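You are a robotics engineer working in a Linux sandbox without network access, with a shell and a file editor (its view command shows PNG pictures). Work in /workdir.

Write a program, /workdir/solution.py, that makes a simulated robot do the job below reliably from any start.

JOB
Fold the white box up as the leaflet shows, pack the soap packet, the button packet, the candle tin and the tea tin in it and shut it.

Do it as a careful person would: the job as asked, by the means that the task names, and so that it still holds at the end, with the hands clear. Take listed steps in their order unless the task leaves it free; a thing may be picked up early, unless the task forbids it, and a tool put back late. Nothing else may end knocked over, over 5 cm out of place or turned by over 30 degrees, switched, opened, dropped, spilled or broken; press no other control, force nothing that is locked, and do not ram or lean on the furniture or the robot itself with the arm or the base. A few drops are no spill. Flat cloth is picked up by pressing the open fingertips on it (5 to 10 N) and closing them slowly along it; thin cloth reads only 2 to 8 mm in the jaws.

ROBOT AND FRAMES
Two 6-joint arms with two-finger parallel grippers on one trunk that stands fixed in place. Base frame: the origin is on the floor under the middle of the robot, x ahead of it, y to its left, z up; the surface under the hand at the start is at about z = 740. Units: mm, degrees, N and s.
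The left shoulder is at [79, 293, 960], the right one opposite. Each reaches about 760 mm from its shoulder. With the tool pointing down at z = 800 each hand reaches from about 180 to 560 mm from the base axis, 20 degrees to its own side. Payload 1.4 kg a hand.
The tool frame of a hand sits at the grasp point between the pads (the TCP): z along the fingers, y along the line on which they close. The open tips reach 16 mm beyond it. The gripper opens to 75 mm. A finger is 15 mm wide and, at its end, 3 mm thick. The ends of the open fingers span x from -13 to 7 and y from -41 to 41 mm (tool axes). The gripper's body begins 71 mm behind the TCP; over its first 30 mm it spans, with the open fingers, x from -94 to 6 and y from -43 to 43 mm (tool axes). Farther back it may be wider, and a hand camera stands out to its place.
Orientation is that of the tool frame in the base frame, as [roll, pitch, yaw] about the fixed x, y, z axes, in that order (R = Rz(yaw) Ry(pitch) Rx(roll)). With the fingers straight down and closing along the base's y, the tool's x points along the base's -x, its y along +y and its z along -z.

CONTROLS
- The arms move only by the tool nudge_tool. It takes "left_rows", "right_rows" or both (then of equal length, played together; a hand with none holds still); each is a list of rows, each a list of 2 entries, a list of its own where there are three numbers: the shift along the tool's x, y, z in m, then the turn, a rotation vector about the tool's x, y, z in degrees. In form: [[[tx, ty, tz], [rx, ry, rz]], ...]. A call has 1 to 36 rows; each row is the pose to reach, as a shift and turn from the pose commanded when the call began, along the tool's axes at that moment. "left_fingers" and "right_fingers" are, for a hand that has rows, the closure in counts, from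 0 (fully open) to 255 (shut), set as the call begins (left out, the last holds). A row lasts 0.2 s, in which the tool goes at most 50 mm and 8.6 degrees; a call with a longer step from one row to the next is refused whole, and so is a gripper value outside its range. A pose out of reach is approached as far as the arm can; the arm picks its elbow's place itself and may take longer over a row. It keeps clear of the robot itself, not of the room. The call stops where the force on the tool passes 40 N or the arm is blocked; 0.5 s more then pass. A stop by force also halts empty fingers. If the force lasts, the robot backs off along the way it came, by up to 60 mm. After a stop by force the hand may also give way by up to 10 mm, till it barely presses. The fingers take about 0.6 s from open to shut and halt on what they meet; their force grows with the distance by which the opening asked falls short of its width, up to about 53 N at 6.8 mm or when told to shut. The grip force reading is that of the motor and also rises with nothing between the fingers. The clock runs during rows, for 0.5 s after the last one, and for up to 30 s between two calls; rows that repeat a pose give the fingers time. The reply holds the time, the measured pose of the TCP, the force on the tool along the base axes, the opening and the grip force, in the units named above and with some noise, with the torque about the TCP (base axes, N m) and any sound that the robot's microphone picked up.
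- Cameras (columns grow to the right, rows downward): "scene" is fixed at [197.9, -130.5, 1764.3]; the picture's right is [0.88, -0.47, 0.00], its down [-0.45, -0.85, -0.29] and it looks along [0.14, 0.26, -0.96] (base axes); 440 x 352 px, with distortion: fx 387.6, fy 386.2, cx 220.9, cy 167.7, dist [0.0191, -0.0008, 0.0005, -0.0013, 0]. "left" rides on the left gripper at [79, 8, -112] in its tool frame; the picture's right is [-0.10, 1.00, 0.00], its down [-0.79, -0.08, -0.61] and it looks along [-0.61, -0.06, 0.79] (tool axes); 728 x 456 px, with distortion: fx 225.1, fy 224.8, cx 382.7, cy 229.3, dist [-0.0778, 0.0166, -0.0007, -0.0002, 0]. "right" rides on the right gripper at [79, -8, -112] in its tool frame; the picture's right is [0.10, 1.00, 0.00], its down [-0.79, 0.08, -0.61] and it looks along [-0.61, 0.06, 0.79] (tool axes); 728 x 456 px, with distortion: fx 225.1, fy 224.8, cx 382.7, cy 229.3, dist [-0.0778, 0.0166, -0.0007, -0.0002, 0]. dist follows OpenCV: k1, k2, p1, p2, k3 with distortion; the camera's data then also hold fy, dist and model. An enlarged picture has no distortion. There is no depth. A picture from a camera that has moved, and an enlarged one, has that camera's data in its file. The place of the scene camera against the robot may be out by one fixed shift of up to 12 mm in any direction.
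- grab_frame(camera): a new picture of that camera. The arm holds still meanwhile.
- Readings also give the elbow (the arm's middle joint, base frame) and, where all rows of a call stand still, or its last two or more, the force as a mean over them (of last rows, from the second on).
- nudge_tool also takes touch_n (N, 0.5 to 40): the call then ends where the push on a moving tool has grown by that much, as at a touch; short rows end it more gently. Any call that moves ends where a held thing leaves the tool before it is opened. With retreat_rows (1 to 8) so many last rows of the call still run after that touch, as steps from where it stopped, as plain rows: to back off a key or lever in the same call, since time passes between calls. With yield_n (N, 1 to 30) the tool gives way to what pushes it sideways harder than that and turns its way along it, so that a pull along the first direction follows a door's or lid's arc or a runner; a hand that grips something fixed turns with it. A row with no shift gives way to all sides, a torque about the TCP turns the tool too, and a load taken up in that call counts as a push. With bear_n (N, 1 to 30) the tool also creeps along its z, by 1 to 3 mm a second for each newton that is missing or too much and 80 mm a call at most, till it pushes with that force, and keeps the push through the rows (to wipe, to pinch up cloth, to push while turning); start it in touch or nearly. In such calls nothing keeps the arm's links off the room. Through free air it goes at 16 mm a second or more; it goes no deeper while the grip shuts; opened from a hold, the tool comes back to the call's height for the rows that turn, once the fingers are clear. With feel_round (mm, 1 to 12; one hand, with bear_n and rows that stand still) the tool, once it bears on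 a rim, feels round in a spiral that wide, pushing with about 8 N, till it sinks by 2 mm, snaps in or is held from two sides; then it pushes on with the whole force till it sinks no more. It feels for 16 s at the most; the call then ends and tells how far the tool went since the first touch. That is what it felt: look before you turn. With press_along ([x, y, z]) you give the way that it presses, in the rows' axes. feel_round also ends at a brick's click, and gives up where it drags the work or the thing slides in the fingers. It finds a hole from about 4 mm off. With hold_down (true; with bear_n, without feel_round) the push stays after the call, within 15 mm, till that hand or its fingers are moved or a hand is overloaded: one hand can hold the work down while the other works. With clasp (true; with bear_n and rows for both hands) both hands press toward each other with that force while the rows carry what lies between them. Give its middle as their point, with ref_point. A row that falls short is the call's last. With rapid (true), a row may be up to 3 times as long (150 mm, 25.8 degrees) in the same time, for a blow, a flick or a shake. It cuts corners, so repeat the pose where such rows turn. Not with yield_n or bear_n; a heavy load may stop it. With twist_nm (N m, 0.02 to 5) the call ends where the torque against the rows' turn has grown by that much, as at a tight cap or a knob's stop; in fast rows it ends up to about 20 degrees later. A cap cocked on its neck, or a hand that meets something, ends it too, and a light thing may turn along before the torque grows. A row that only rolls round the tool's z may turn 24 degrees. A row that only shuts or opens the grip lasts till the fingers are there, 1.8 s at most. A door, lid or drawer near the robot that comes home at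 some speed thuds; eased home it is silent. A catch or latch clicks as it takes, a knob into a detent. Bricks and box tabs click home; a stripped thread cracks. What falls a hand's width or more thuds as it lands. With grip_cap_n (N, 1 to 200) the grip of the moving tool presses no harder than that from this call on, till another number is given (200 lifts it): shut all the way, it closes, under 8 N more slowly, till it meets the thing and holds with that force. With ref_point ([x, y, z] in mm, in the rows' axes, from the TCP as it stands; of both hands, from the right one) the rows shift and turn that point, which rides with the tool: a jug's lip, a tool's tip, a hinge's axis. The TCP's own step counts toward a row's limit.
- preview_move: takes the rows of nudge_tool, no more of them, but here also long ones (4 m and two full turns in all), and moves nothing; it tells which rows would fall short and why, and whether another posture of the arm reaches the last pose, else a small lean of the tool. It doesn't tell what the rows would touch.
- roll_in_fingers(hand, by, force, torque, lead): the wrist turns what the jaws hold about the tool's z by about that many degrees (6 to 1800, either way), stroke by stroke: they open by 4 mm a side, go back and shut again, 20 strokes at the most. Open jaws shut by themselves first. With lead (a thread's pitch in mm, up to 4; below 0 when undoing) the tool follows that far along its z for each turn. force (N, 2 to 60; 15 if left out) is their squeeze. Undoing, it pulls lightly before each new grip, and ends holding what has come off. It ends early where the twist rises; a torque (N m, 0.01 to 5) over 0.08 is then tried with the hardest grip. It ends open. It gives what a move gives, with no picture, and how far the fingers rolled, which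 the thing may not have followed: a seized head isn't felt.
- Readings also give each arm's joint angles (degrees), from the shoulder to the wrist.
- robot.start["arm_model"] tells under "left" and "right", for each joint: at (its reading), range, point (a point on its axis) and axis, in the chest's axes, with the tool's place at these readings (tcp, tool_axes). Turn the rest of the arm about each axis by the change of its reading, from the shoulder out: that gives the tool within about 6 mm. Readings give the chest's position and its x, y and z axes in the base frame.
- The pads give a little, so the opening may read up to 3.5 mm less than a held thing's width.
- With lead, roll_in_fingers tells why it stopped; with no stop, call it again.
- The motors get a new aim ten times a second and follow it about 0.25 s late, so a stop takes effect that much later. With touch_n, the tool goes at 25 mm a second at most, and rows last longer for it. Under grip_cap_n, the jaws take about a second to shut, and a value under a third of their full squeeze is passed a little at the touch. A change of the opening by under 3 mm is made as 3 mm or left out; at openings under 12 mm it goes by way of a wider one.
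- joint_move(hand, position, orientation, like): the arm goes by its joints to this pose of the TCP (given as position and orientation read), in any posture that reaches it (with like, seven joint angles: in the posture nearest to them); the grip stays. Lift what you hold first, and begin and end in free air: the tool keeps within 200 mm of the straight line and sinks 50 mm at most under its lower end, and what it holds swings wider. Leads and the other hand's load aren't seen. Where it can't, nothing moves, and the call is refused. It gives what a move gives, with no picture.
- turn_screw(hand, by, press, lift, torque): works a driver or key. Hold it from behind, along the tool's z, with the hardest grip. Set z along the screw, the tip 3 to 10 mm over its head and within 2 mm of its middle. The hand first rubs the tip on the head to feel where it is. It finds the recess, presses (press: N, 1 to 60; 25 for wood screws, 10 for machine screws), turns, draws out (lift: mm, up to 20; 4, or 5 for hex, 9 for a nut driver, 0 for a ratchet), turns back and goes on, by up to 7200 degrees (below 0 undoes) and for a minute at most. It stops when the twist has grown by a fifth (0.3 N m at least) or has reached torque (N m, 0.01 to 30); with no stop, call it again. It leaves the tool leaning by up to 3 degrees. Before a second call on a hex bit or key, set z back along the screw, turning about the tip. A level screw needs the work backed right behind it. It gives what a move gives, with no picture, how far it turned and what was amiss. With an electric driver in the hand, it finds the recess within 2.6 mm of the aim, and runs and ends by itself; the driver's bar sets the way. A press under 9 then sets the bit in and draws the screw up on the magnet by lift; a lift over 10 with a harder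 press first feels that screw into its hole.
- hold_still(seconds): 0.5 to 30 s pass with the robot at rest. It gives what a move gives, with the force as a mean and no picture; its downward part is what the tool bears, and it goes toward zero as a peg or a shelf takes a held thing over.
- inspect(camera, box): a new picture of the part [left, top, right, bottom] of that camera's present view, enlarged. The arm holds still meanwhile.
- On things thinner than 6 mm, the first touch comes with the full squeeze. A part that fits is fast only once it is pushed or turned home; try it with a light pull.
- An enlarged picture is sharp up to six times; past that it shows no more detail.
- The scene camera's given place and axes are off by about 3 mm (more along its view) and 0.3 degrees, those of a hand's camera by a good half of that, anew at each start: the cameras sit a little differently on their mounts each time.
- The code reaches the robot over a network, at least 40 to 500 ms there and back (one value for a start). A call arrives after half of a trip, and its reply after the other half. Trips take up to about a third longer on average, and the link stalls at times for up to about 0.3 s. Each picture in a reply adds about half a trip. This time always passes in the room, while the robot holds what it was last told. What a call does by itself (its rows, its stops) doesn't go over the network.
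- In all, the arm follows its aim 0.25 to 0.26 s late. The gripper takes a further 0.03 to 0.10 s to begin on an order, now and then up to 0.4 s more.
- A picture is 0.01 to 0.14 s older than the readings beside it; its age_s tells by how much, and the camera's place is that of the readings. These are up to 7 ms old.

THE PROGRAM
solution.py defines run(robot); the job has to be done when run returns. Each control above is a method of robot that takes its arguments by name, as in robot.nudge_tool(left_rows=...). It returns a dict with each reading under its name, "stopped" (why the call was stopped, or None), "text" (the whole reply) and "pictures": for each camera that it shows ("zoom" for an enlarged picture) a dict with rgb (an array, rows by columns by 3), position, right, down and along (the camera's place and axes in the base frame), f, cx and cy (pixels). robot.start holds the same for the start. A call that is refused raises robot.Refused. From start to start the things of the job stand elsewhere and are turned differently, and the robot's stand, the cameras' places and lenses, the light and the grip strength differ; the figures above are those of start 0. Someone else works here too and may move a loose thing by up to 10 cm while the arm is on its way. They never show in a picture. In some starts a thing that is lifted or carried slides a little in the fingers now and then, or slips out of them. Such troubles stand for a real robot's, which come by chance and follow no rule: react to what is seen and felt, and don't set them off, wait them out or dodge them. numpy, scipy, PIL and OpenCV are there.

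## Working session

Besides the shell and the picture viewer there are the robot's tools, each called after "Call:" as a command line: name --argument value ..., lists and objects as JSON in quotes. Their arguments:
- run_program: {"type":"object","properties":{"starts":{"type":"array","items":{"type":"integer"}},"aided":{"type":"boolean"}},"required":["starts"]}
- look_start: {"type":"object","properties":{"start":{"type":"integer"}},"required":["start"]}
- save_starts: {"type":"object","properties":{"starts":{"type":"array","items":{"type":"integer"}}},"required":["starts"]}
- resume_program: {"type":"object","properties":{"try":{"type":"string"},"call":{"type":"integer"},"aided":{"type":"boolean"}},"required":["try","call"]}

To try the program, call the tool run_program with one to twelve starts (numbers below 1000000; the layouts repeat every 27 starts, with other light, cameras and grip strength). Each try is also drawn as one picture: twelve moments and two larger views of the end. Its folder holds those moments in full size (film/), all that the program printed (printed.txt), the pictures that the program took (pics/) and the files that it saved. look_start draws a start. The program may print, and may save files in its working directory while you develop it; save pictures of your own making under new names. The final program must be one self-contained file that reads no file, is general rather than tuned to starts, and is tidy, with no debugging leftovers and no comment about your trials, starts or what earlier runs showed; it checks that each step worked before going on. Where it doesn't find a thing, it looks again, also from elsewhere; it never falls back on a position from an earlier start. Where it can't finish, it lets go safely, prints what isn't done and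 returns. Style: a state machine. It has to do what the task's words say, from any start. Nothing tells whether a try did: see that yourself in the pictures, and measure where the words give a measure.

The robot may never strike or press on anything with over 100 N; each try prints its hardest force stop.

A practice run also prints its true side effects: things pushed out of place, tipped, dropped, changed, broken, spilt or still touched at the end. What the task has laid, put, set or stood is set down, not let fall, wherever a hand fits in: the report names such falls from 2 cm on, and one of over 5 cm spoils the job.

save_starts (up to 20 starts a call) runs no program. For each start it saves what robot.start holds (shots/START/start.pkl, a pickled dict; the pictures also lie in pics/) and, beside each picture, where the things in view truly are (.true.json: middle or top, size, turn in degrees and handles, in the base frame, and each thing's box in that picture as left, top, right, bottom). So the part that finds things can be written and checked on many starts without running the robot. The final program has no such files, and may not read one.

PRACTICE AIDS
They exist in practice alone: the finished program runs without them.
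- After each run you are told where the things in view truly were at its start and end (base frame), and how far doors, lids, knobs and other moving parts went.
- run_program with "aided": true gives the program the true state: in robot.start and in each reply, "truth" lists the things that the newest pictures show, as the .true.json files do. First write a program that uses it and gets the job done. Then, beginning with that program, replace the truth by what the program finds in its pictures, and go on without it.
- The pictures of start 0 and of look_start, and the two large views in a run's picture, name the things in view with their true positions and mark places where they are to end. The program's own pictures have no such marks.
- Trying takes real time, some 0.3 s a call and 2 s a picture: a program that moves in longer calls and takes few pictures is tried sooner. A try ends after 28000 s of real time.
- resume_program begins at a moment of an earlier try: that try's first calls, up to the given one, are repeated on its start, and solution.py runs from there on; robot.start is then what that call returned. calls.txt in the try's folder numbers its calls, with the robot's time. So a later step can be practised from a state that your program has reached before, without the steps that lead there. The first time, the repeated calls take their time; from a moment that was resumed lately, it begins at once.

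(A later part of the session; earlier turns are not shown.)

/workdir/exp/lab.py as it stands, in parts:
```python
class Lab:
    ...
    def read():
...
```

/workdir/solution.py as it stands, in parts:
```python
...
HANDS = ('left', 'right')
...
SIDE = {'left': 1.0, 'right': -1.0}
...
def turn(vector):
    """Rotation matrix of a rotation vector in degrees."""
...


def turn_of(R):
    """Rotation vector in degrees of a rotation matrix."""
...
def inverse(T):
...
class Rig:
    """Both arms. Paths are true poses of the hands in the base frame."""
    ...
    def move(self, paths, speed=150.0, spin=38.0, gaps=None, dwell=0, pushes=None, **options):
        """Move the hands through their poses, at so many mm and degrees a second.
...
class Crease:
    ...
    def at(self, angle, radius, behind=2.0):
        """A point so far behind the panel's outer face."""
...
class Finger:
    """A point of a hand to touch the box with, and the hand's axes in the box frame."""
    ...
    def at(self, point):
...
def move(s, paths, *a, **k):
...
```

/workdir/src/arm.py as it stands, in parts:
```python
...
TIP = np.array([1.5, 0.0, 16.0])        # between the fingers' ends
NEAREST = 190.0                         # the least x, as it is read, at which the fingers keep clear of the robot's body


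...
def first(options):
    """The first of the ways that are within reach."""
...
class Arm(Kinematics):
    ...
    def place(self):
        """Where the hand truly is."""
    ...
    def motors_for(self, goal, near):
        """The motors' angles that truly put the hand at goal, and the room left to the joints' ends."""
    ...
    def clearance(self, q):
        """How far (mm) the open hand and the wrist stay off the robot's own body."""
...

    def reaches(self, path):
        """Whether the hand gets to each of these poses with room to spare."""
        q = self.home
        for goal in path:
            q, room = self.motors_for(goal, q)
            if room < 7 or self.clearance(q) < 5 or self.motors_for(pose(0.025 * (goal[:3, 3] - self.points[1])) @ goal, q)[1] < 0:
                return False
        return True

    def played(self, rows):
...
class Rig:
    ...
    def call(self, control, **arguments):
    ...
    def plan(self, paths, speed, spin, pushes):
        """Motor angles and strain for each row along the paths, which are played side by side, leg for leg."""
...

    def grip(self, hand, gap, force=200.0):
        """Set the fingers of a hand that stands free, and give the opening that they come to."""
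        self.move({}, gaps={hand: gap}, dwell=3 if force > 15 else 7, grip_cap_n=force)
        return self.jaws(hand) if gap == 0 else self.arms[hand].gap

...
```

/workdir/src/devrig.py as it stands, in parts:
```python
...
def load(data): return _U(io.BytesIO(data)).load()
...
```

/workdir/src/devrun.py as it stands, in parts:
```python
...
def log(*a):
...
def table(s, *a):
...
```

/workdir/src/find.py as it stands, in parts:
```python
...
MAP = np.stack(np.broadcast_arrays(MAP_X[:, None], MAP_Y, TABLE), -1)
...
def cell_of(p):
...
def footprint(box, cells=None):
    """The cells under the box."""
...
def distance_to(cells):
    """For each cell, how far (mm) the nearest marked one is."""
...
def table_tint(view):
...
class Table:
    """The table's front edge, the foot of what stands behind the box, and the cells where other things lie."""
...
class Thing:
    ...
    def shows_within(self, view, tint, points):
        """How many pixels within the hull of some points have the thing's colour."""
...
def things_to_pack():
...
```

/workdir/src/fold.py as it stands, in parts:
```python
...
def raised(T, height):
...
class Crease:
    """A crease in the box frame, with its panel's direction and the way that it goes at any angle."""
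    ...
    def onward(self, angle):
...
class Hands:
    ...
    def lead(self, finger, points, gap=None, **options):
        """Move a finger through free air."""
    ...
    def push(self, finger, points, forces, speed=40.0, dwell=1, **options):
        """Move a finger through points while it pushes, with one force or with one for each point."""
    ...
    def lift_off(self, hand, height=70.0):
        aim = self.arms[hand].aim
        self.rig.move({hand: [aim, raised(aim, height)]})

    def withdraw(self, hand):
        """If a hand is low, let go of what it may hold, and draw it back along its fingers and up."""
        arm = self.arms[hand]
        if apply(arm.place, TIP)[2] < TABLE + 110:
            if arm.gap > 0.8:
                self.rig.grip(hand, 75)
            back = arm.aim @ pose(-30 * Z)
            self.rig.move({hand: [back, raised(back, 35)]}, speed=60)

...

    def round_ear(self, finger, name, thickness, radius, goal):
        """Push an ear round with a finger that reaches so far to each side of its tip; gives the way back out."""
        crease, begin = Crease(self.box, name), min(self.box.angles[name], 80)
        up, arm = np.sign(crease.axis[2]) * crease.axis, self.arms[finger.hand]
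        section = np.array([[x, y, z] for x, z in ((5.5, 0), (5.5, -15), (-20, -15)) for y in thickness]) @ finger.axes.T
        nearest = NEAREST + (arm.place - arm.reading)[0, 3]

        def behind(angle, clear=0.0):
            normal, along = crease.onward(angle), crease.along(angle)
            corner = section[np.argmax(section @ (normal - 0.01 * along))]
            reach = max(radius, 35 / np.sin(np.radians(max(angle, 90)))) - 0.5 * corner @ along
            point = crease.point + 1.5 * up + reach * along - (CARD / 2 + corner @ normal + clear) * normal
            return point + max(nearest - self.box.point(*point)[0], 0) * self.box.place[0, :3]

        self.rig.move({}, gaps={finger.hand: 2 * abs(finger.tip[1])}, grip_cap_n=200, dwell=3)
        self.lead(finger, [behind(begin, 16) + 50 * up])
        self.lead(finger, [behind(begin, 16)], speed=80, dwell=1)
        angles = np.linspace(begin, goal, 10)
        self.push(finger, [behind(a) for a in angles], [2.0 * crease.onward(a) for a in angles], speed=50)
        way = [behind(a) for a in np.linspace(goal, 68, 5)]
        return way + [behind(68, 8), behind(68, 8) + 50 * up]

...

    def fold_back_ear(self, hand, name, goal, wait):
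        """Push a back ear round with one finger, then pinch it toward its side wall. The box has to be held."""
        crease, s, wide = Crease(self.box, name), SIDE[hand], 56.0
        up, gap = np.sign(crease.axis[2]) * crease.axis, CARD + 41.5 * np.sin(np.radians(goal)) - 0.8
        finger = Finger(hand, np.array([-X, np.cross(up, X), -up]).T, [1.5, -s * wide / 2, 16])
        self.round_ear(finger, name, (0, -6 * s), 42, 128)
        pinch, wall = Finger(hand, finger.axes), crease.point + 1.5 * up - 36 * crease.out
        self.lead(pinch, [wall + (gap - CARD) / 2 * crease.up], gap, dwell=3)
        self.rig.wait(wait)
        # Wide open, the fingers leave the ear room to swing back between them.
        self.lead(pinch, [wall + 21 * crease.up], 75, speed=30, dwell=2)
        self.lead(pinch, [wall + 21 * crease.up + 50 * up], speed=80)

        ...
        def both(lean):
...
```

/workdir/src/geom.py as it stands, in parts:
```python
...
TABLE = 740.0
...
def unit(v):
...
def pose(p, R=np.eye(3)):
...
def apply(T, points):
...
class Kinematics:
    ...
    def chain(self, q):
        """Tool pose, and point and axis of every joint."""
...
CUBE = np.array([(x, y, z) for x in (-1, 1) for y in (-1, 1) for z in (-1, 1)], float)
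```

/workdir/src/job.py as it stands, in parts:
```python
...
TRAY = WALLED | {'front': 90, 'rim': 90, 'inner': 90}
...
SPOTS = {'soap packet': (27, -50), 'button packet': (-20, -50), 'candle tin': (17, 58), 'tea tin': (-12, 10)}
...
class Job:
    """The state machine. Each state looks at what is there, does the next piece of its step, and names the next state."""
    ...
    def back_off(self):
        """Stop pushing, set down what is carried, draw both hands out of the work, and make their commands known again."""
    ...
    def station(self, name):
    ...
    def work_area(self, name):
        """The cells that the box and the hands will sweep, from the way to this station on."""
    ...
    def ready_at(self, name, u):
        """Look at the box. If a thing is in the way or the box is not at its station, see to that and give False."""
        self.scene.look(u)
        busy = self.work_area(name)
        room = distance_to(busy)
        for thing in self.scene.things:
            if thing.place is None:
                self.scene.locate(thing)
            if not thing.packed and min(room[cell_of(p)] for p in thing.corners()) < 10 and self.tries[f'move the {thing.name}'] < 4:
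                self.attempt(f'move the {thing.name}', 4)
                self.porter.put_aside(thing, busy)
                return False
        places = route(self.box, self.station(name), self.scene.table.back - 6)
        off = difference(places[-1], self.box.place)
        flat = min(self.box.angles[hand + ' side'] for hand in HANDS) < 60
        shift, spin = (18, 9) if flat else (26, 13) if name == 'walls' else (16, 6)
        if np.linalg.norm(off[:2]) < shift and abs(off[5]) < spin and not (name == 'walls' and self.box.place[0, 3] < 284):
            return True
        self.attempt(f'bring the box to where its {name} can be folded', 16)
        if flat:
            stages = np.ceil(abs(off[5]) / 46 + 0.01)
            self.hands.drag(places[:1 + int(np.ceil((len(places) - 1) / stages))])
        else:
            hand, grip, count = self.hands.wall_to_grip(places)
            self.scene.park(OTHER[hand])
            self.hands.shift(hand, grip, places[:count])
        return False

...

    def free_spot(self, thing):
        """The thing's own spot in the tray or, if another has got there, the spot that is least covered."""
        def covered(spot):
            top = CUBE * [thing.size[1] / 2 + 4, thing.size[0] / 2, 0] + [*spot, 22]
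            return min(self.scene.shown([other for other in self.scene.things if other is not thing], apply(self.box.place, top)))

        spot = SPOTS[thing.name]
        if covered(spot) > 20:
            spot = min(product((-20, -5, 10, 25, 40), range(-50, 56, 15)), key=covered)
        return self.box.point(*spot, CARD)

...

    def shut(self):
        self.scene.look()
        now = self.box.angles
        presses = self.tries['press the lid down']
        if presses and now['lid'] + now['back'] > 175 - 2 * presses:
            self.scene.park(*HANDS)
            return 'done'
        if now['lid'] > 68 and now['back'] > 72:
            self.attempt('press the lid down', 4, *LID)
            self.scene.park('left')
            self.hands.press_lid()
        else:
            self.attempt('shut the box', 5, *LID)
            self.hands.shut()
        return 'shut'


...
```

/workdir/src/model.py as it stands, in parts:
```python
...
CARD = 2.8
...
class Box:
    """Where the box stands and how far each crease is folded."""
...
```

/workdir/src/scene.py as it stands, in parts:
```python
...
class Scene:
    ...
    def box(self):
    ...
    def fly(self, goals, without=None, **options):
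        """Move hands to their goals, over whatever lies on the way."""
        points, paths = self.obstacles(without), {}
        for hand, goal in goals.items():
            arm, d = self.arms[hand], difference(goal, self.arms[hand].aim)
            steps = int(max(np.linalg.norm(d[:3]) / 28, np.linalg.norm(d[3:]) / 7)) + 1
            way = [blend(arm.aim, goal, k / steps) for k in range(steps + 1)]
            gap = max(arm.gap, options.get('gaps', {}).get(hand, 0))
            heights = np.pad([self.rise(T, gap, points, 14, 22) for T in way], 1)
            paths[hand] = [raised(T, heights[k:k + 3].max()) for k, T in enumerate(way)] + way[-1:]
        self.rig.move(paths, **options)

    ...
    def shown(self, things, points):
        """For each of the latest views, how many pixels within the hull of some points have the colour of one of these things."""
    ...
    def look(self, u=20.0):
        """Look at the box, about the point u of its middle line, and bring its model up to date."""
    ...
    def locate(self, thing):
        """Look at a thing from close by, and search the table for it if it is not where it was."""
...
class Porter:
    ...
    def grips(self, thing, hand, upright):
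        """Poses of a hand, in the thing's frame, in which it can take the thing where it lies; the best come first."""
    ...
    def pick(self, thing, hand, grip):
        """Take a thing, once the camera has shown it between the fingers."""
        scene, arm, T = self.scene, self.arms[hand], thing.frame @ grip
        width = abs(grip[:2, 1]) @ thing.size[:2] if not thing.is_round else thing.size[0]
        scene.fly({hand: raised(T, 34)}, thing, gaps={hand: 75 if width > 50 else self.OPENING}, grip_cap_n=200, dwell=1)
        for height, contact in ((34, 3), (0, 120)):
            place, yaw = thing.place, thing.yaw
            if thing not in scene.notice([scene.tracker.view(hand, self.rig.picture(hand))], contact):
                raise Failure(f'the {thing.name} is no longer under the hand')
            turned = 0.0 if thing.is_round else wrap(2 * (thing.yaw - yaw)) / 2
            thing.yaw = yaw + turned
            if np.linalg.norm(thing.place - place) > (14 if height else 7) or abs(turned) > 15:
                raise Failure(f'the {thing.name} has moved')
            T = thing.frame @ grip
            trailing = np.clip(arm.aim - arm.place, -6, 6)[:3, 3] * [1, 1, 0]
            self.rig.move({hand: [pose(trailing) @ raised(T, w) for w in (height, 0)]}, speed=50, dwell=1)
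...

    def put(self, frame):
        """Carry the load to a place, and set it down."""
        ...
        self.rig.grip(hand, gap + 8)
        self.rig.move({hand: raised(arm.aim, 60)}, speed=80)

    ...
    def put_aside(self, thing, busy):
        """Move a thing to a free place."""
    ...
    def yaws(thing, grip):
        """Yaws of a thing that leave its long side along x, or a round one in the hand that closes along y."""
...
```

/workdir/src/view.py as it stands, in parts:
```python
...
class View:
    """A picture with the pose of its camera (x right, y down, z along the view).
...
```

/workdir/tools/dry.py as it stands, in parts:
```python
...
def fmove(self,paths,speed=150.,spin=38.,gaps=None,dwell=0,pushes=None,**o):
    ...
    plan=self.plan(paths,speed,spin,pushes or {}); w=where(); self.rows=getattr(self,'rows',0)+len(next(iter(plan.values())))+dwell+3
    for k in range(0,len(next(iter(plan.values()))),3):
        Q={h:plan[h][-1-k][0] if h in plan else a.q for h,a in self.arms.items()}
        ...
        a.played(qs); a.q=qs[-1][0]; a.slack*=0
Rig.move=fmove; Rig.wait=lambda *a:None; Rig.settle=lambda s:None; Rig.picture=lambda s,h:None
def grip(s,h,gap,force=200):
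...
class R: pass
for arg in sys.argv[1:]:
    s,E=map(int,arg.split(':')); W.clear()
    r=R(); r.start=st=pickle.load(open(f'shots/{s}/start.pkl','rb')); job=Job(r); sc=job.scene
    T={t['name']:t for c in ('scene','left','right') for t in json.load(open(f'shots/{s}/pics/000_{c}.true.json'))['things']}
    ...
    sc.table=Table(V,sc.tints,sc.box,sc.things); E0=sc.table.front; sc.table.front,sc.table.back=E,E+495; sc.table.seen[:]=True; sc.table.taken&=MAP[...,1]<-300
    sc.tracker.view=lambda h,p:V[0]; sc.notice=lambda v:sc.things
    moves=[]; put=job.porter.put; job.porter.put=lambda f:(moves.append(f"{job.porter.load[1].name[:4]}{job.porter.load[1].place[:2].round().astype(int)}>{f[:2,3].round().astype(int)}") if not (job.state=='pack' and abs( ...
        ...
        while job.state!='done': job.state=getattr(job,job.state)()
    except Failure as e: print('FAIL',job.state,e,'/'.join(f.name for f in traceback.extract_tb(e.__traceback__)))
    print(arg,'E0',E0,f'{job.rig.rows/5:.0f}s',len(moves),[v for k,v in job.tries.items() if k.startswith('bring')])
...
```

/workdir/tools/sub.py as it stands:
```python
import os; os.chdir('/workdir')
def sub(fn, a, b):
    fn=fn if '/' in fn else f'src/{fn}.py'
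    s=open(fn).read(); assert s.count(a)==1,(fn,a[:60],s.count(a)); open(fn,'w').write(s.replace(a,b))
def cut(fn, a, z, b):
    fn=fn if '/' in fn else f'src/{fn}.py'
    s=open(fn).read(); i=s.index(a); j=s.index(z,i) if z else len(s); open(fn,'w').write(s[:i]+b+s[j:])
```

```bash
cd /workdir && python3 - <<'EOF'
s=''.join(open(f'src/{n}.py').read() for n in 'geom model view arm track find fold'.split())
s+='''
def run(robot):
    rig=Rig(robot); rig.move({},gaps={'left':0,'right':0},dwell=4)
    print(robot.start['chest position'])
    for hand in HANDS:
        arm=rig.arms[hand]; s=SIDE[hand]
        for fwd,head in ((13,0),(13,6),(13,-6),(22,0)):
            out=[]
            for y in (50,75,120):
              for z in (766,780):
                R=turn(s*head*Z)@turn([-24 * s, fwd, 0]) @ np.array([s * Y, s * X, -Z]).T
                lo,hi=165,229
                for _ in range(5):
                    x=(lo+hi)/2
                    Ts=[Finger(hand,R).at([260,s*y,z+60]),Finger(hand,R).at([x,s*y,z+60]),Finger(hand,R).at([x,s*y,z])]
                    rows=[[((inverse(arm.told)@T)[:3,3]/1000).tolist(),turn_of(inverse(arm.told)@T).tolist()] for T in Ts]
                    t=robot.preview_move(**{hand+'_rows':rows})['text']
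                    if 'fall short' in t: lo=x
                    else: hi=x
                out.append(f'y{y} z{z}: {hi:.0f}')
            print(hand,fwd,head,*out)
'''
open('solution.py','w').write(s)
EOF
```

```text
(no output)
```

Call:
run_program --starts '[319]' --aided true

```text
start 319: the program ran to its end; ended at 30 s after 242 calls; force stops 0; side effects: none; picture: runs/081_start319/film.png
truly, at the start (base frame, mm): white box middle [294.0, -42.0, 741.0], turned -70.0 degrees; soap packet middle [391.0, 289.0, 749.0], turned -54.0 degrees; white box inside top [295.0, -42.0, 743.0], turned -70.0 degrees; button packet middle [218.0, -352.0, 749.0], turned -41.0 degrees; candle tin middle [346.0, 207.0, 750.0], turned -20.0 degrees; tea tin middle [397.0, -235.0, 750.0], turned -39.0 degrees; white box left back ear middle [340.0, 102.0, 741.0], turned to 0.0 degrees (shut 90.0, open 0.0); white box left side middle [253.0, 71.0, 741.0], turned to 0.0 degrees (shut 90.0, open 0.0); white box left lid wing middle [429.0, 124.0, 741.0], turned to 0.0 degrees (shut 90.0, open 0.0); white box back wall middle [381.0, -10.0, 741.0], turned to -0.0 degrees (shut 90.0, open 0.0); white box right front ear middle [246.0, -187.0, 741.0], turned to -0.0 degrees (shut 90.0, open 0.0); white box right side middle [335.0, -155.0, 741.0], turned to 0.0 degrees (shut 90.0, open 0.0); white box left front ear middle [164.0, 38.0, 741.0], turned to -0.0 degrees (shut 90.0, open 0.0); white box lid middle [463.0, 20.0, 741.0], turned to -0.0 degrees (shut 90.0, open 0.0); white box front wall middle [207.0, -74.0, 741.0], turned to -0.0 degrees (shut 90.0, open 0.0); white box wall top middle [181.0, -83.0, 741.0], turned to -0.0 degrees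 (shut 90.0, open 0.0)
truly, at the end (base frame, mm): white box middle [294.0, -42.0, 741.0], turned -70.0 degrees; soap packet middle [391.0, 289.0, 749.0], turned -54.0 degrees; white box inside top [295.0, -42.0, 743.0], turned -70.0 degrees; button packet middle [218.0, -352.0, 749.0], turned -41.0 degrees; candle tin middle [346.0, 207.0, 750.0], turned -20.0 degrees; tea tin middle [397.0, -235.0, 750.0], turned -39.0 degrees; white box left back ear middle [340.0, 102.0, 741.0], turned to 0.0 degrees (shut 90.0, open 0.0); white box left side middle [253.0, 71.0, 741.0], turned to 0.0 degrees (shut 90.0, open 0.0); white box left lid wing middle [429.0, 124.0, 741.0], turned to 0.0 degrees (shut 90.0, open 0.0); white box back wall middle [381.0, -10.0, 741.0], turned to -0.0 degrees (shut 90.0, open 0.0); white box right front ear middle [246.0, -187.0, 741.0], turned to -0.0 degrees (shut 90.0, open 0.0); white box right side middle [335.0, -155.0, 741.0], turned to 0.0 degrees (shut 90.0, open 0.0); white box left front ear middle [164.0, 38.0, 741.0], turned to -0.0 degrees (shut 90.0, open 0.0); white box lid middle [463.0, 20.0, 741.0], turned to -0.0 degrees (shut 90.0, open 0.0); white box front wall middle [207.0, -74.0, 741.0], turned to -0.0 degrees (shut 90.0, open 0.0); white box wall top middle [181.0, -83.0, 741.0], turned to -0.0 degrees (shut 90.0, open 0.0)
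truly, parts that move: white box left back ear turns from 90 (shut) to 0 (open) degrees: 0 at the start, 0 to 0 on the way, 0 at the end; white box left side turns from 90 (shut) to 0 (open) degrees: 0 at the start, 0 to 0 on the way, 0 at the end; white box left lid wing turns from 90 (shut) to 0 (open) degrees: 0 at the start, 0 to 0 on the way, 0 at the end; white box back wall turns from 90 (shut) to 0 (open) degrees: -0 at the start, -0 to -0 on the way, -0 at the end; white box right front ear turns from 90 (shut) to 0 (open) degrees: -0 at the start, -0 to -0 on the way, -0 at the end; white box right side turns from 90 (shut) to 0 (open) degrees: 0 at the start, 0 to 0 on the way, 0 at the end; white box left front ear turns from 90 (shut) to 0 (open) degrees: -0 at the start, -0 to -0 on the way, -0 at the end; white box lid turns from 90 (shut) to 0 (open) degrees: -0 at the start, -0 to -0 on the way, -0 at the end
[0.1, -0.1, 960.1]
left 13 0 y50 z766: 183 y50 z780: 173 y75 z766: 183 y75 z780: 173 y120 z766: 183 y120 z780: 173
left 13 6 y50 z766: 187 y50 z780: 177 y75 z766: 187 y75 z780: 177 y120 z766: 187 y120 z780: 177
left 13 -6 y50 z766: 181 y50 z780: 171 y75 z766: 181 y75 z780: 171 y120 z766: 181 y120 z780: 171
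left 22 0 y50 z766: 169 y50 z780: 167 y75 z766: 169 y75 z780: 167 y120 z766: 169 y120 z780: 167
right 13 0 y50 z766: 183 y50 z780: 173 y75 z766: 183 y75 z780: 173 y120 z766: 183 y120 z780: 173
right 13 6 y50 z766: 187 y50 z780: 177 y75 z766: 187 y75 z780: 177 y120 z766: 187 y120 z780: 177
right 13 -6 y50 z766: 181 y50 z780: 171 y75 z766: 181 y75 z780: 171 y120 z766: 181 y120 z780: 171
right 22 0 y50 z766: 169 y50 z780: 167 y75 z766: 169 y75 z780: 167 y120 z766: 169 y120 z780: 167
```

```bash
cd /workdir && python3 - <<'EOF'
exec(open('/workdir/tools/sub.py').read())
sub('arm','''NEAREST = 190.0                         # the least x, as it is read, at which the fingers keep clear of the robot's body
''','')
sub('arm','''    def reaches(self, path):
        """Whether the hand gets to each of these poses with room to spare."""
        q = self.home
        for goal in path:
            q, room = self.motors_for(goal, q)
            if room < 7 or self.clearance(q) < 5 or self.motors_for(pose(0.025 * (goal[:3, 3] - self.points[1])) @ goal, q)[1] < 0:
                return False
        return True
''','''    def room_beyond(self, goal, near, share):
        """The room left to the joints' ends if the pose were farther from the shoulder by a share; -99 past full stretch."""
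        return self.motors_for(pose(share * (goal[:3, 3] - self.points[1])) @ goal, near)[1]

    def reaches(self, path):
        """Whether the hand gets to each of these poses with room to spare."""
        q = self.home
        for goal in path:
            q, room = self.motors_for(goal, q)
            if room < 7 or self.clearance(q) < 5 or self.room_beyond(goal, q, 0.025) < 0:
                return False
        return True

    def drawn_in(self, goal):
        """The pose, drawn toward the shoulder on its level if it would stretch the arm to the full."""
        inward = unit((self.points[1] - goal[:3, 3]) * [1, 1, 0])
        poses = (pose(distance * inward) @ goal for distance in range(0, 100, 6))
        return next((T for T in poses if self.room_beyond(T, self.home, 0.015) > -90), goal)

    def rows(self, qs):
        """The rows that tell the arm these motor angles."""
        steps = [inverse(self.told) @ self.chain(q)[0] for q in qs]
        return {self.hand + '_rows': [[(T[:3, 3] / 1000).tolist(), turn_of(T).tolist()] for T in steps]}
''')
sub('arm','''                arm = self.arms[hand]
                steps = [inverse(arm.told) @ arm.chain(q + strain)[0] for q, strain in qs[begin:begin + 36]]
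                part[hand + '_rows'] = [[(T[:3, 3] / 1000).tolist(), turn_of(T).tolist()] for T in steps]
''','''                part |= self.arms[hand].rows([q + strain for q, strain in qs[begin:begin + 36]])
''')
sub('arm','''    def grip(self, hand, gap, force=200.0):
''','''    def allows(self, hand, path):
        """Whether the robot would let a hand, with its fingers as they are, go through these poses."""
        arm = self.arms[hand]
        return 'fall short' not in self.call('preview_move', **arm.rows([arm.motors_for(T, arm.home)[0] for T in path]))['text']

    def grip(self, hand, gap, force=200.0):
''')
sub('fold','''            self.rig.move({hand: [back, raised(back, 35)]}, speed=60)''','''            self.rig.move({hand: [arm.drawn_in(raised(back, w)) for w in (0, 35)]}, speed=60)''')
sub('scene','''[raised(T, heights[k:k + 3].max()) for k, T in enumerate(way)] + way[-1:]''','''[arm.drawn_in(raised(T, heights[k:k + 3].max())) for k, T in enumerate(way)] + way[-1:]''')
cut('fold','    def round_ear(','    def fold_back_ear(','''    def round_ear(self, finger, name, thickness, radius, goal, nearest=0.0):
        """Push an ear round with a finger that reaches so far to each side of its tip; gives the way back out.

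        nearest: the least x, in the base frame, to which the fingertip may come.
        """
        crease, begin = Crease(self.box, name), min(self.box.angles[name], 80)
        up = np.sign(crease.axis[2]) * crease.axis
        section = np.array([[x, y, z] for x, z in ((5.5, 0), (5.5, -15), (-20, -15)) for y in thickness]) @ finger.axes.T

        def behind(angle, clear=0.0):
            normal, along = crease.onward(angle), crease.along(angle)
            corner = section[np.argmax(section @ (normal - 0.01 * along))]
            reach = max(radius, 35 / np.sin(np.radians(max(angle, 90)))) - 0.5 * corner @ along
            point = crease.point + 1.5 * up + reach * along - (CARD / 2 + corner @ normal + clear) * normal
            return point + max(nearest - self.box.point(*point)[0], 0) * self.box.place[0, :3]

        self.lead(finger, [behind(0, 16) + 50 * up])
        self.lead(finger, [behind(a, 16) for a in np.linspace(0, begin, 3)], speed=80, dwell=1)
        angles = np.linspace(begin, goal, 10)
        self.push(finger, [behind(a) for a in angles], [2.0 * crease.onward(a) for a in angles], speed=50)
        way = [behind(a) for a in np.linspace(goal, 68, 5)]
        return way + [behind(68, 8), behind(68, 8) + 50 * up]

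    def fold_front_ear(self, hand, name, goal):
        """Fold a front ear in with the shut fingers, their sloping edge turned away from its crease. The box has to be held."""
        s = SIDE[hand]
        finger = Finger(hand, turn([-24 * s, 13, 0]) @ np.array([s * Y, s * X, -Z]).T)
        self.rig.move({}, gaps={hand: 0}, grip_cap_n=200, dwell=3)
        trial = Finger(hand, self.box.place[:3, :3] @ finger.axes)
        nearest = first(x + 3 for x in range(180, 230, 3)
                        if self.rig.allows(hand, [trial.at([x, s * 110, TABLE + w]) for w in (100, 22)]))
        self.lead(finger, self.round_ear(finger, name, (-6, 6), 35, goal, nearest), speed=80)

''')
sub('fold','''        self.round_ear(finger, name, (0, -6 * s), 42, 128)
''','''        self.rig.move({}, gaps={hand: wide}, grip_cap_n=200, dwell=3)
        self.round_ear(finger, name, (0, -6 * s), 42, 128)
''')
sub('job','''        if np.linalg.norm(off[:2]) < shift and abs(off[5]) < spin and not (name == 'walls' and self.box.place[0, 3] < 284):
''','''        cramped = name == 'walls' and min(self.box.point(-100, v)[0] for v in (-137, 137)) < 181
        if np.linalg.norm(off[:2]) < shift and abs(off[5]) < spin and not cramped:
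''')
EOF
grep -n "NEAREST" src/*.py; sed -i 's/^Rig.move=fmove; /Rig.allows=lambda s,h,p:apply(p[-1],TIP)[0]>185; Rig.move=fmove; /' tools/dry.py; sed -n '/def blend/,/^$/p;/def difference/,/^$/p' src/geom.py; time python3 tools/dry.py 22:110 19:200 0:160 1:260 9:90
```

```text
def blend(A, B, t):
    return pose(A[:3, 3] + t * (B[:3, 3] - A[:3, 3]), turn(t * turn_of(B[:3, :3] @ A[:3, :3].T)) @ A[:3, :3])

def difference(A, B):
    """Shift (mm) and turn (degrees) that lead from pose B to pose A."""
    return np.r_[A[:3, 3] - B[:3, 3], turn_of(A[:3, :3] @ B[:3, :3].T)]
Traceback (most recent call last):
  File "/workdir/tools/dry.py", line 61, in <module>
    while job.state!='done': job.state=getattr(job,job.state)()
                                       ~~~~~~~~~~~~~~~~~~~~~~^^
  File "lib", line 1886, in sides
  File "lib", line 1847, in ready_at
  File "lib", line 1726, in put_aside
  File "lib", line 1664, in pick
TypeError: <lambda>() takes 1 positional argument but 2 were given

real	0m1.575s
user	0m1.428s
sys	0m0.170s
```

```bash
cd /workdir && sed -i 's/sc.notice=lambda v:sc.things/sc.notice=lambda v,c=3:sc.things/' tools/dry.py && (for a in 22:110 19:200 0:160 1:260 9:90 10:100; do python3 tools/dry.py $a > /tmp/dry_${a/:/_}.txt 2>&1 & done; wait; cat /tmp/dry_*.txt; rm /tmp/dry_*.txt); nproc
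```

```text
0:160 E0 82.0 770s 3 [1, 1, 1, 1]
     ears/fold_front_ear/round_ear hands 18
     shut/shut hands 3
10:100 E0 82.0 787s 4 [1, 1, 1, 1]
     ears/fold_front_ear/round_ear left body -21
     ears/fold_front_ear/round_ear hands 18
     ears/fold_front_ear left body -14
     ears/fold_front_ear/round_ear right body -21
     ears/fold_front_ear right body -14
     shut/shut hands 3
19:200 E0 222.0 757s 2 [1, 1, 1, 1]
     ears/fold_front_ear/round_ear hands 18
     shut/shut hands 3
FAIL pack the left hand cannot reach [381. -80. 825.] <module>/pack/pack_one/<lambda>/put/fmove/plan
1:260 E0 167.0 717s 3 [3, 1, 1, 1]
     ears/fold_front_ear/round_ear hands 18
22:110 E0 82.0 789s 4 [1, 1, 1, 1]
     ears/fold_front_ear/round_ear left body -11
     ears/fold_front_ear/round_ear hands 18
     ears/fold_front_ear/round_ear right body -11
     shut/shut hands 3
9:90 E0 122.0 753s 2 [1, 1, 1, 1]
     ears/fold_front_ear/round_ear left body -23
     ears/fold_front_ear/round_ear hands 18
     ears/fold_front_ear left body -19
     ears/fold_front_ear/round_ear right body -23
     ears/fold_front_ear right body -19
     shut/shut hands 3
2
```

```bash
cd /workdir && sed -i "s/    except Failure as e: print('FAIL',job.state,e,/    except Failure as e: print('FAIL',job.state,e,[a.q for a in job.rig.arms.values()],job.porter.load and (job.porter.load[1].name,job.porter.load[1].place,job.porter.load[1].yaw),/" tools/dry.py && python3 tools/dry.py 1:260
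```

```text
FAIL pack the left hand cannot reach [381. -80. 825.] [array([46.1, 75.8, 32.3, 71.7, 90. , 46.1]), array([ -4.1,   9.6, 109.3,  61.6,  80. ,  -4.1])] None <module>/pack/pack_one/<lambda>/put/fmove/plan
1:260 E0 167.0 717s 3 [3, 1, 1, 1]
     ears/fold_front_ear/round_ear hands 18
```

```bash
cd /workdir && python3 - <<'EOF'
exec(open('/workdir/tools/sub.py').read())
sub('arm','''    def reaches(self, path):
        """Whether the hand gets to each of these poses with room to spare."""''','''    def reaches(self, path, spare=0.025):
        """Whether the hand gets to each of these poses, with room to spare and a share of the arm's length."""''')
sub('arm','self.room_beyond(goal, q, 0.025) < 0','self.room_beyond(goal, q, spare) < 0')
sub('fold','''        aim = self.arms[hand].aim
        self.rig.move({hand: [aim, raised(aim, height)]})''','''        arm = self.arms[hand]
        self.rig.move({hand: [arm.aim, arm.drawn_in(raised(arm.aim, height))]})''')
sub('scene','''        self.rig.move({hand: raised(arm.aim, 60)}, speed=80)''','''        self.rig.move({hand: arm.drawn_in(raised(arm.aim, 60))}, speed=80)''')
cut('job','    def free_spot(','    def shut(','''    def free_spots(self, thing):
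        """Spots in the tray: the thing's own unless another has got there, then others, the least covered first."""
        def covered(spot):
            top = CUBE * [thing.size[1] / 2 + 4, thing.size[0] / 2, 0] + [*spot, 22]
            return min(self.scene.shown([other for other in self.scene.things if other is not thing], apply(self.box.place, top)))

        own = [SPOTS[thing.name]] if covered(SPOTS[thing.name]) <= 20 else []
        return [self.box.point(*spot, CARD) for spot in own + sorted(product((-20, -5, 10, 25, 40), range(-50, 56, 15)), key=covered)]

    def pack_one(self, thing):
        spots = self.free_spots(thing)
        self.scene.locate(thing)
        hand = 'left' if thing.place[1] > 0 else 'right'
        grip = next(self.porter.grips(thing, hand, True), None)
        if grip is None:
            self.porter.put_aside(thing, self.work_area('lid'))
            return
        axes = turn((turn_of(self.box.place)[2] - 90 + self.porter.yaws(thing, grip)[0]) * Z)
        spot = first(spot for spot in spots if self.rig.arms[hand].reaches([raised(pose(spot, axes) @ grip, 36)], 0.003))
        self.porter.pick(thing, hand, grip)
        self.porter.put(pose(spot, axes))
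        thing.packed = True

''')
EOF
sed -n '/def free_spots/,/def shut/p' src/job.py; python3 - <<'EOF'
import time
exec(open('/workdir/tools/dev.py').read())
st=pickle.load(open('shots/0/start.pkl','rb')); v=View(st['pictures']['left']); t=things_to_pack()[0]
t0=time.time()
for _ in range(10): t.shows_within(v,np.zeros(2),CUBE*20+[350,100,760])
print((time.time()-t0)/10)
EOF
```

```text
    def free_spots(self, thing):
        """Spots in the tray: the thing's own unless another has got there, then others, the least covered first."""
        def covered(spot):
            top = CUBE * [thing.size[1] / 2 + 4, thing.size[0] / 2, 0] + [*spot, 22]
            return min(self.scene.shown([other for other in self.scene.things if other is not thing], apply(self.box.place, top)))

        own = [SPOTS[thing.name]] if covered(SPOTS[thing.name]) <= 20 else []
        return [self.box.point(*spot, CARD) for spot in own + sorted(product((-20, -5, 10, 25, 40), range(-50, 56, 15)), key=covered)]

    def pack_one(self, thing):
        spots = self.free_spots(thing)
        self.scene.locate(thing)
        hand = 'left' if thing.place[1] > 0 else 'right'
        grip = next(self.porter.grips(thing, hand, True), None)
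        if grip is None:
            self.porter.put_aside(thing, self.work_area('lid'))
            return
        axes = turn((turn_of(self.box.place)[2] - 90 + self.porter.yaws(thing, grip)[0]) * Z)
        spot = first(spot for spot in spots if self.rig.arms[hand].reaches([raised(pose(spot, axes) @ grip, 36)], 0.003))
        self.porter.pick(thing, hand, grip)
        self.porter.put(pose(spot, axes))
        thing.packed = True

    def shut(self):
0.01357438564300537
```

```bash
cd /workdir && cat > tools/mc.py <<'EOF'
# random test of reach: mc.py seed count
src=open('/workdir/tools/dry.py').read(); exec(src[:src.index('for arg in sys.argv')].replace('for k in range(0,len(next(iter(plan.values()))),3):','for k in []:'))
rng=np.random.default_rng(int(sys.argv[1])); bad=Counter()
for it in range(int(sys.argv[2])):
    s=0; r=R(); r.start=st=pickle.load(open(f'shots/{s}/start.pkl','rb')); job=Job(r); sc=job.scene; E=rng.uniform(100,270)
    for a in job.rig.arms.values(): a.offsets=rng.normal(0,1,6)*[.4,.4,.4,2.5,1.5,2.5]+[0,1,0,0,0,0]; a.base=pose([rng.uniform(4,30),0,0])
    V=sc.views; sc.tints=sc.tracker.tints={v.hand:table_tint(v) for v in V}
    sc.tracker.box=Box(pose([E+rng.uniform(170,200),rng.uniform(-50,145),740],turn(rng.uniform(-25,25)*Z)))
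    sc.table=Table.__new__(Table); sc.table.front,sc.table.back=E,E+495; sc.table.seen=np.ones(MAP.shape[:2],bool); sc.table.taken=~sc.table.seen
    late=rng.random()<0.5
    if late: sc.tracker.box=Box(pose([*rng.uniform(-12,12,2),0])@job.station('lid'),TRAY|both('wing',95)|{'flap':57,'back':37,'lid':4})
    t=sc.things[rng.integers(4)]; room=distance_to(footprint(sc.box))
    while True:
        t.place,t.yaw=np.array([rng.uniform(max(E+70,205),min(E+400,630)),rng.uniform(-440,440),740.]),rng.uniform(-180,180)
        if room[cell_of(t.place)]>45: break
    sc.tracker.view=lambda h,p:V[0]; fail=[rng.integers(1,4)]
    def notice(v,c=3):
        if sys._getframe(1).f_code.co_name=='pick':
            fail[0]-=1
            if fail[0]==0: return []
        return [t]
    sc.notice=notice; job.scene.shown=lambda *a:[0]; p0=t.place.round(); log=[]
    for k in range(5):
        try:
            sc.look(40); y=t.place
            if late: job.pack_one(t)
            else: job.porter.put_aside(t,job.work_area('walls'))
            sc.look(40)
            if t.packed or not late: break
        except Failure as e:
            if 'no longer' not in str(e): log.append(str(e)+' '+'/'.join(f.name for f in traceback.extract_tb(e.__traceback__)[1:-2]))
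            job.back_off()
    else: log.append('STUCK')
    if log: print(it,'late' if late else 'flat',round(E),t.name,p0,round(t.yaw),Counter(log))
print('done')
EOF
(timeout 560 python3 tools/mc.py 1 130 > /tmp/mc1.txt 2>&1 &  timeout 560 python3 tools/mc.py 2 130 > /tmp/mc2.txt 2>&1; wait); cat /tmp/mc1.txt /tmp/mc2.txt | cut -c1-260
```

```text
31 late 203 soap packet [367. 212. 740.] 128 Counter({'the soap packet is not well between the fingers pack_one': 4, 'STUCK': 1})
40 late 134 soap packet [387. 208. 740.] 67 Counter({'that is out of reach pack_one': 5, 'STUCK': 1})
41 flat 239 button packet [616. 374. 740.] 111 Counter({'the button packet is not well between the fingers ': 4, 'STUCK': 1})
55 late 240 soap packet [354. 215. 740.] 64 Counter({'that is out of reach pack_one': 5, 'STUCK': 1})
87 late 269 soap packet [507. 106. 740.] 2 Counter({'the left hand cannot reach [479. 106. 912.] look/watch/fly': 2, 'the soap packet is not well between the fingers pack_one': 2, 'STUCK': 1})
104 late 126 soap packet [486. 128. 740.] -178 Counter({'the soap packet is not well between the fingers pack_one': 4, 'STUCK': 1})
114 flat 107 soap packet [244. 353. 740.] 122 Counter({'the soap packet is not well between the fingers ': 4, 'STUCK': 1})
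115 flat 240 soap packet [604. 403. 740.] 94 Counter({'the soap packet is not well between the fingers ': 4, 'STUCK': 1})
done
28 late 151 soap packet [ 272. -182.  740.] -132 Counter({'the soap packet is not well between the fingers pack_one': 4, 'STUCK': 1})
48 late 112 soap packet [ 250. -347.  740.] 0 Counter({'STUCK': 1})
87 late 209 button packet [ 602. -329.  740.] 79 Counter({'the button packet is not well between the fingers pack_one': 4, 'STUCK': 1})
111 late 247 soap packet [596.  24. 740.] 97 Counter({'the soap packet is not well between the fingers pack_one': 4, 'STUCK': 1})
done
```

```bash
cd /workdir && python3 - <<'EOF'
s=open('tools/mc.py').read()
s=s.replace("rng=np.random.default_rng(int(sys.argv[1])); bad=Counter()","rng=np.random.default_rng(int(sys.argv[1])); ONLY=[int(x) for x in sys.argv[3:]]\ndef grip(s,h,gap,force=200):\n    s.arms[h].gap=gap if gap else sys._getframe(1).f_locals['width']-1; return s.arms[h].gap\nRig.grip=grip\n_plan=Rig.plan\ndef plan(s,paths,*a):\n    try: return _plan(s,paths,*a)\n    except Failure:\n        if ONLY:\n            for h,p in paths.items():\n                q=s.arms[h].q\n                for T in p[:8]: q,room=s.arms[h].motors_for(T,q); print(h,T[:3,3],q,round(room))\n        raise\nRig.plan=plan")
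s=s.replace("    for k in range(5):\n","    if ONLY and it not in ONLY: continue\n    for k in range(5):\n        if ONLY: print(k,t.place,t.yaw)\n")
open('tools/mc.py','w').write(s)
EOF
python3 tools/mc.py 1 130 87 | head -24; python3 tools/mc.py 2 130 48
```

```text
0 [507.1 105.9 740. ] 1.6237324381834526
1 [507.1 105.9 740. ] 1.6237324381834526
left [507.  104.5 875. ] [ 28.   62.5  33.8  83.1  89.9 -55.3] 5
left [487.4 107.8 901.3] [ 27.9  57.3  37.6  84.9  88.2 -48.8] 3
left [478.7 106.1 911.6] [ 27.5  57.2  35.3  87.5  86.5 -42.4] 1
left [464.5 106.9 921.8] [ 27.2  53.3  40.2  86.5  84.8 -36. ] 1
left [450.3 107.7 924.1] [ 26.8  48.9  47.7  83.2  83.1 -29.6] 5
left [436.2 108.5 934.4] [ 26.4  45.   52.3  82.2  81.5 -23.3] 6
left [422.  109.3 944.7] [ 25.9  41.   57.   81.   79.9 -17. ] 7
left [407.8 110.1 947. ] [ 25.4  36.7  63.8  77.8  78.3 -10.6] 10
right [ 321.1 -292.8  915.8] [ -4.1   6.  112.4  59.   77.8  -6. ] 29
right [ 321.4 -268.3  923.2] [ -0.2   5.3 111.6  59.8  76.1  -2.1] 28
right [ 321.6 -243.7  930.7] [  3.6   4.9 110.5  60.3  74.4   1.9] 28
right [ 321.9 -219.2  938.2] [  7.5   4.8 109.2  60.6  72.9   5.9] 27
right [ 322.2 -194.7  945.7] [ 11.2   4.9 107.7  60.7  71.4   9.9] 27
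right [ 322.5 -170.2  953.2] [ 14.9   5.2 105.9  60.5  70.   13.8] 28
right [ 322.8 -145.6  960.6] [ 18.5   5.9 103.9  60.1  68.8  17.7] 28
right [ 322.8 -145.6  960.6] [ 18.5   5.9 103.9  60.1  68.8  17.7] 28
2 [507.1 105.9 740. ] 1.6237324381834526
3 [485. 170. 740.] 180.0
87 late 269 soap packet [507. 106. 740.] 180 Counter({'the left hand cannot reach [479. 106. 912.] look/watch/fly/fmove': 1})
done
0 [ 249.5 -347.1  740. ] 16.210756331261052
1 [ 270. -345.  740.] 0.0
2 [ 270. -345.  740.] 0.0
3 [ 270. -345.  740.] 0.0
4 [ 270. -345.  740.] 0.0
48 late 112 soap packet [ 250. -347.  740.] 0 Counter({'STUCK': 1})
done
```

```bash
cd /workdir && ls && wc -l src/*.py && cat tools/build.py && ls runs | tail -5
```

```text
exp
old
pics
runs
shots
solution.py
src
start0
tools
   232 src/arm.py
    48 src/base0.py
    43 src/devrig.py
    89 src/devrun.py
   158 src/find.py
   496 src/fold.py
   124 src/geom.py
   288 src/job.py
   153 src/model.py
   241 src/scene.py
   172 src/track.py
   157 src/view.py
  2201 total
# build.py [dev] [until=STATE] [mark=FILE] [troubles=N]
import sys,base64
o=dict(a.partition('=')[::2] for a in sys.argv[1:])
rd=lambda n: open(f'/workdir/src/{n}.py').read()
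s=''.join(rd(n) for n in 'geom model view arm track find fold scene job'.split())
if o:
    s+=rd('devrig')+rd('devrun')+f"UNTIL={o.get('until')!r}\nTROUBLES={int(o.get('troubles',99))}\nBLOB={base64.b64encode(open(o['mark'],'rb').read()).decode() if 'mark' in o else None!r}\n"
open('/workdir/solution.py','w').write(s); compile(s,'solution.py','exec'); print(len(s.splitlines()),'lines')
078_start324
079_start316
080_start317
080_start319
081_start319
```

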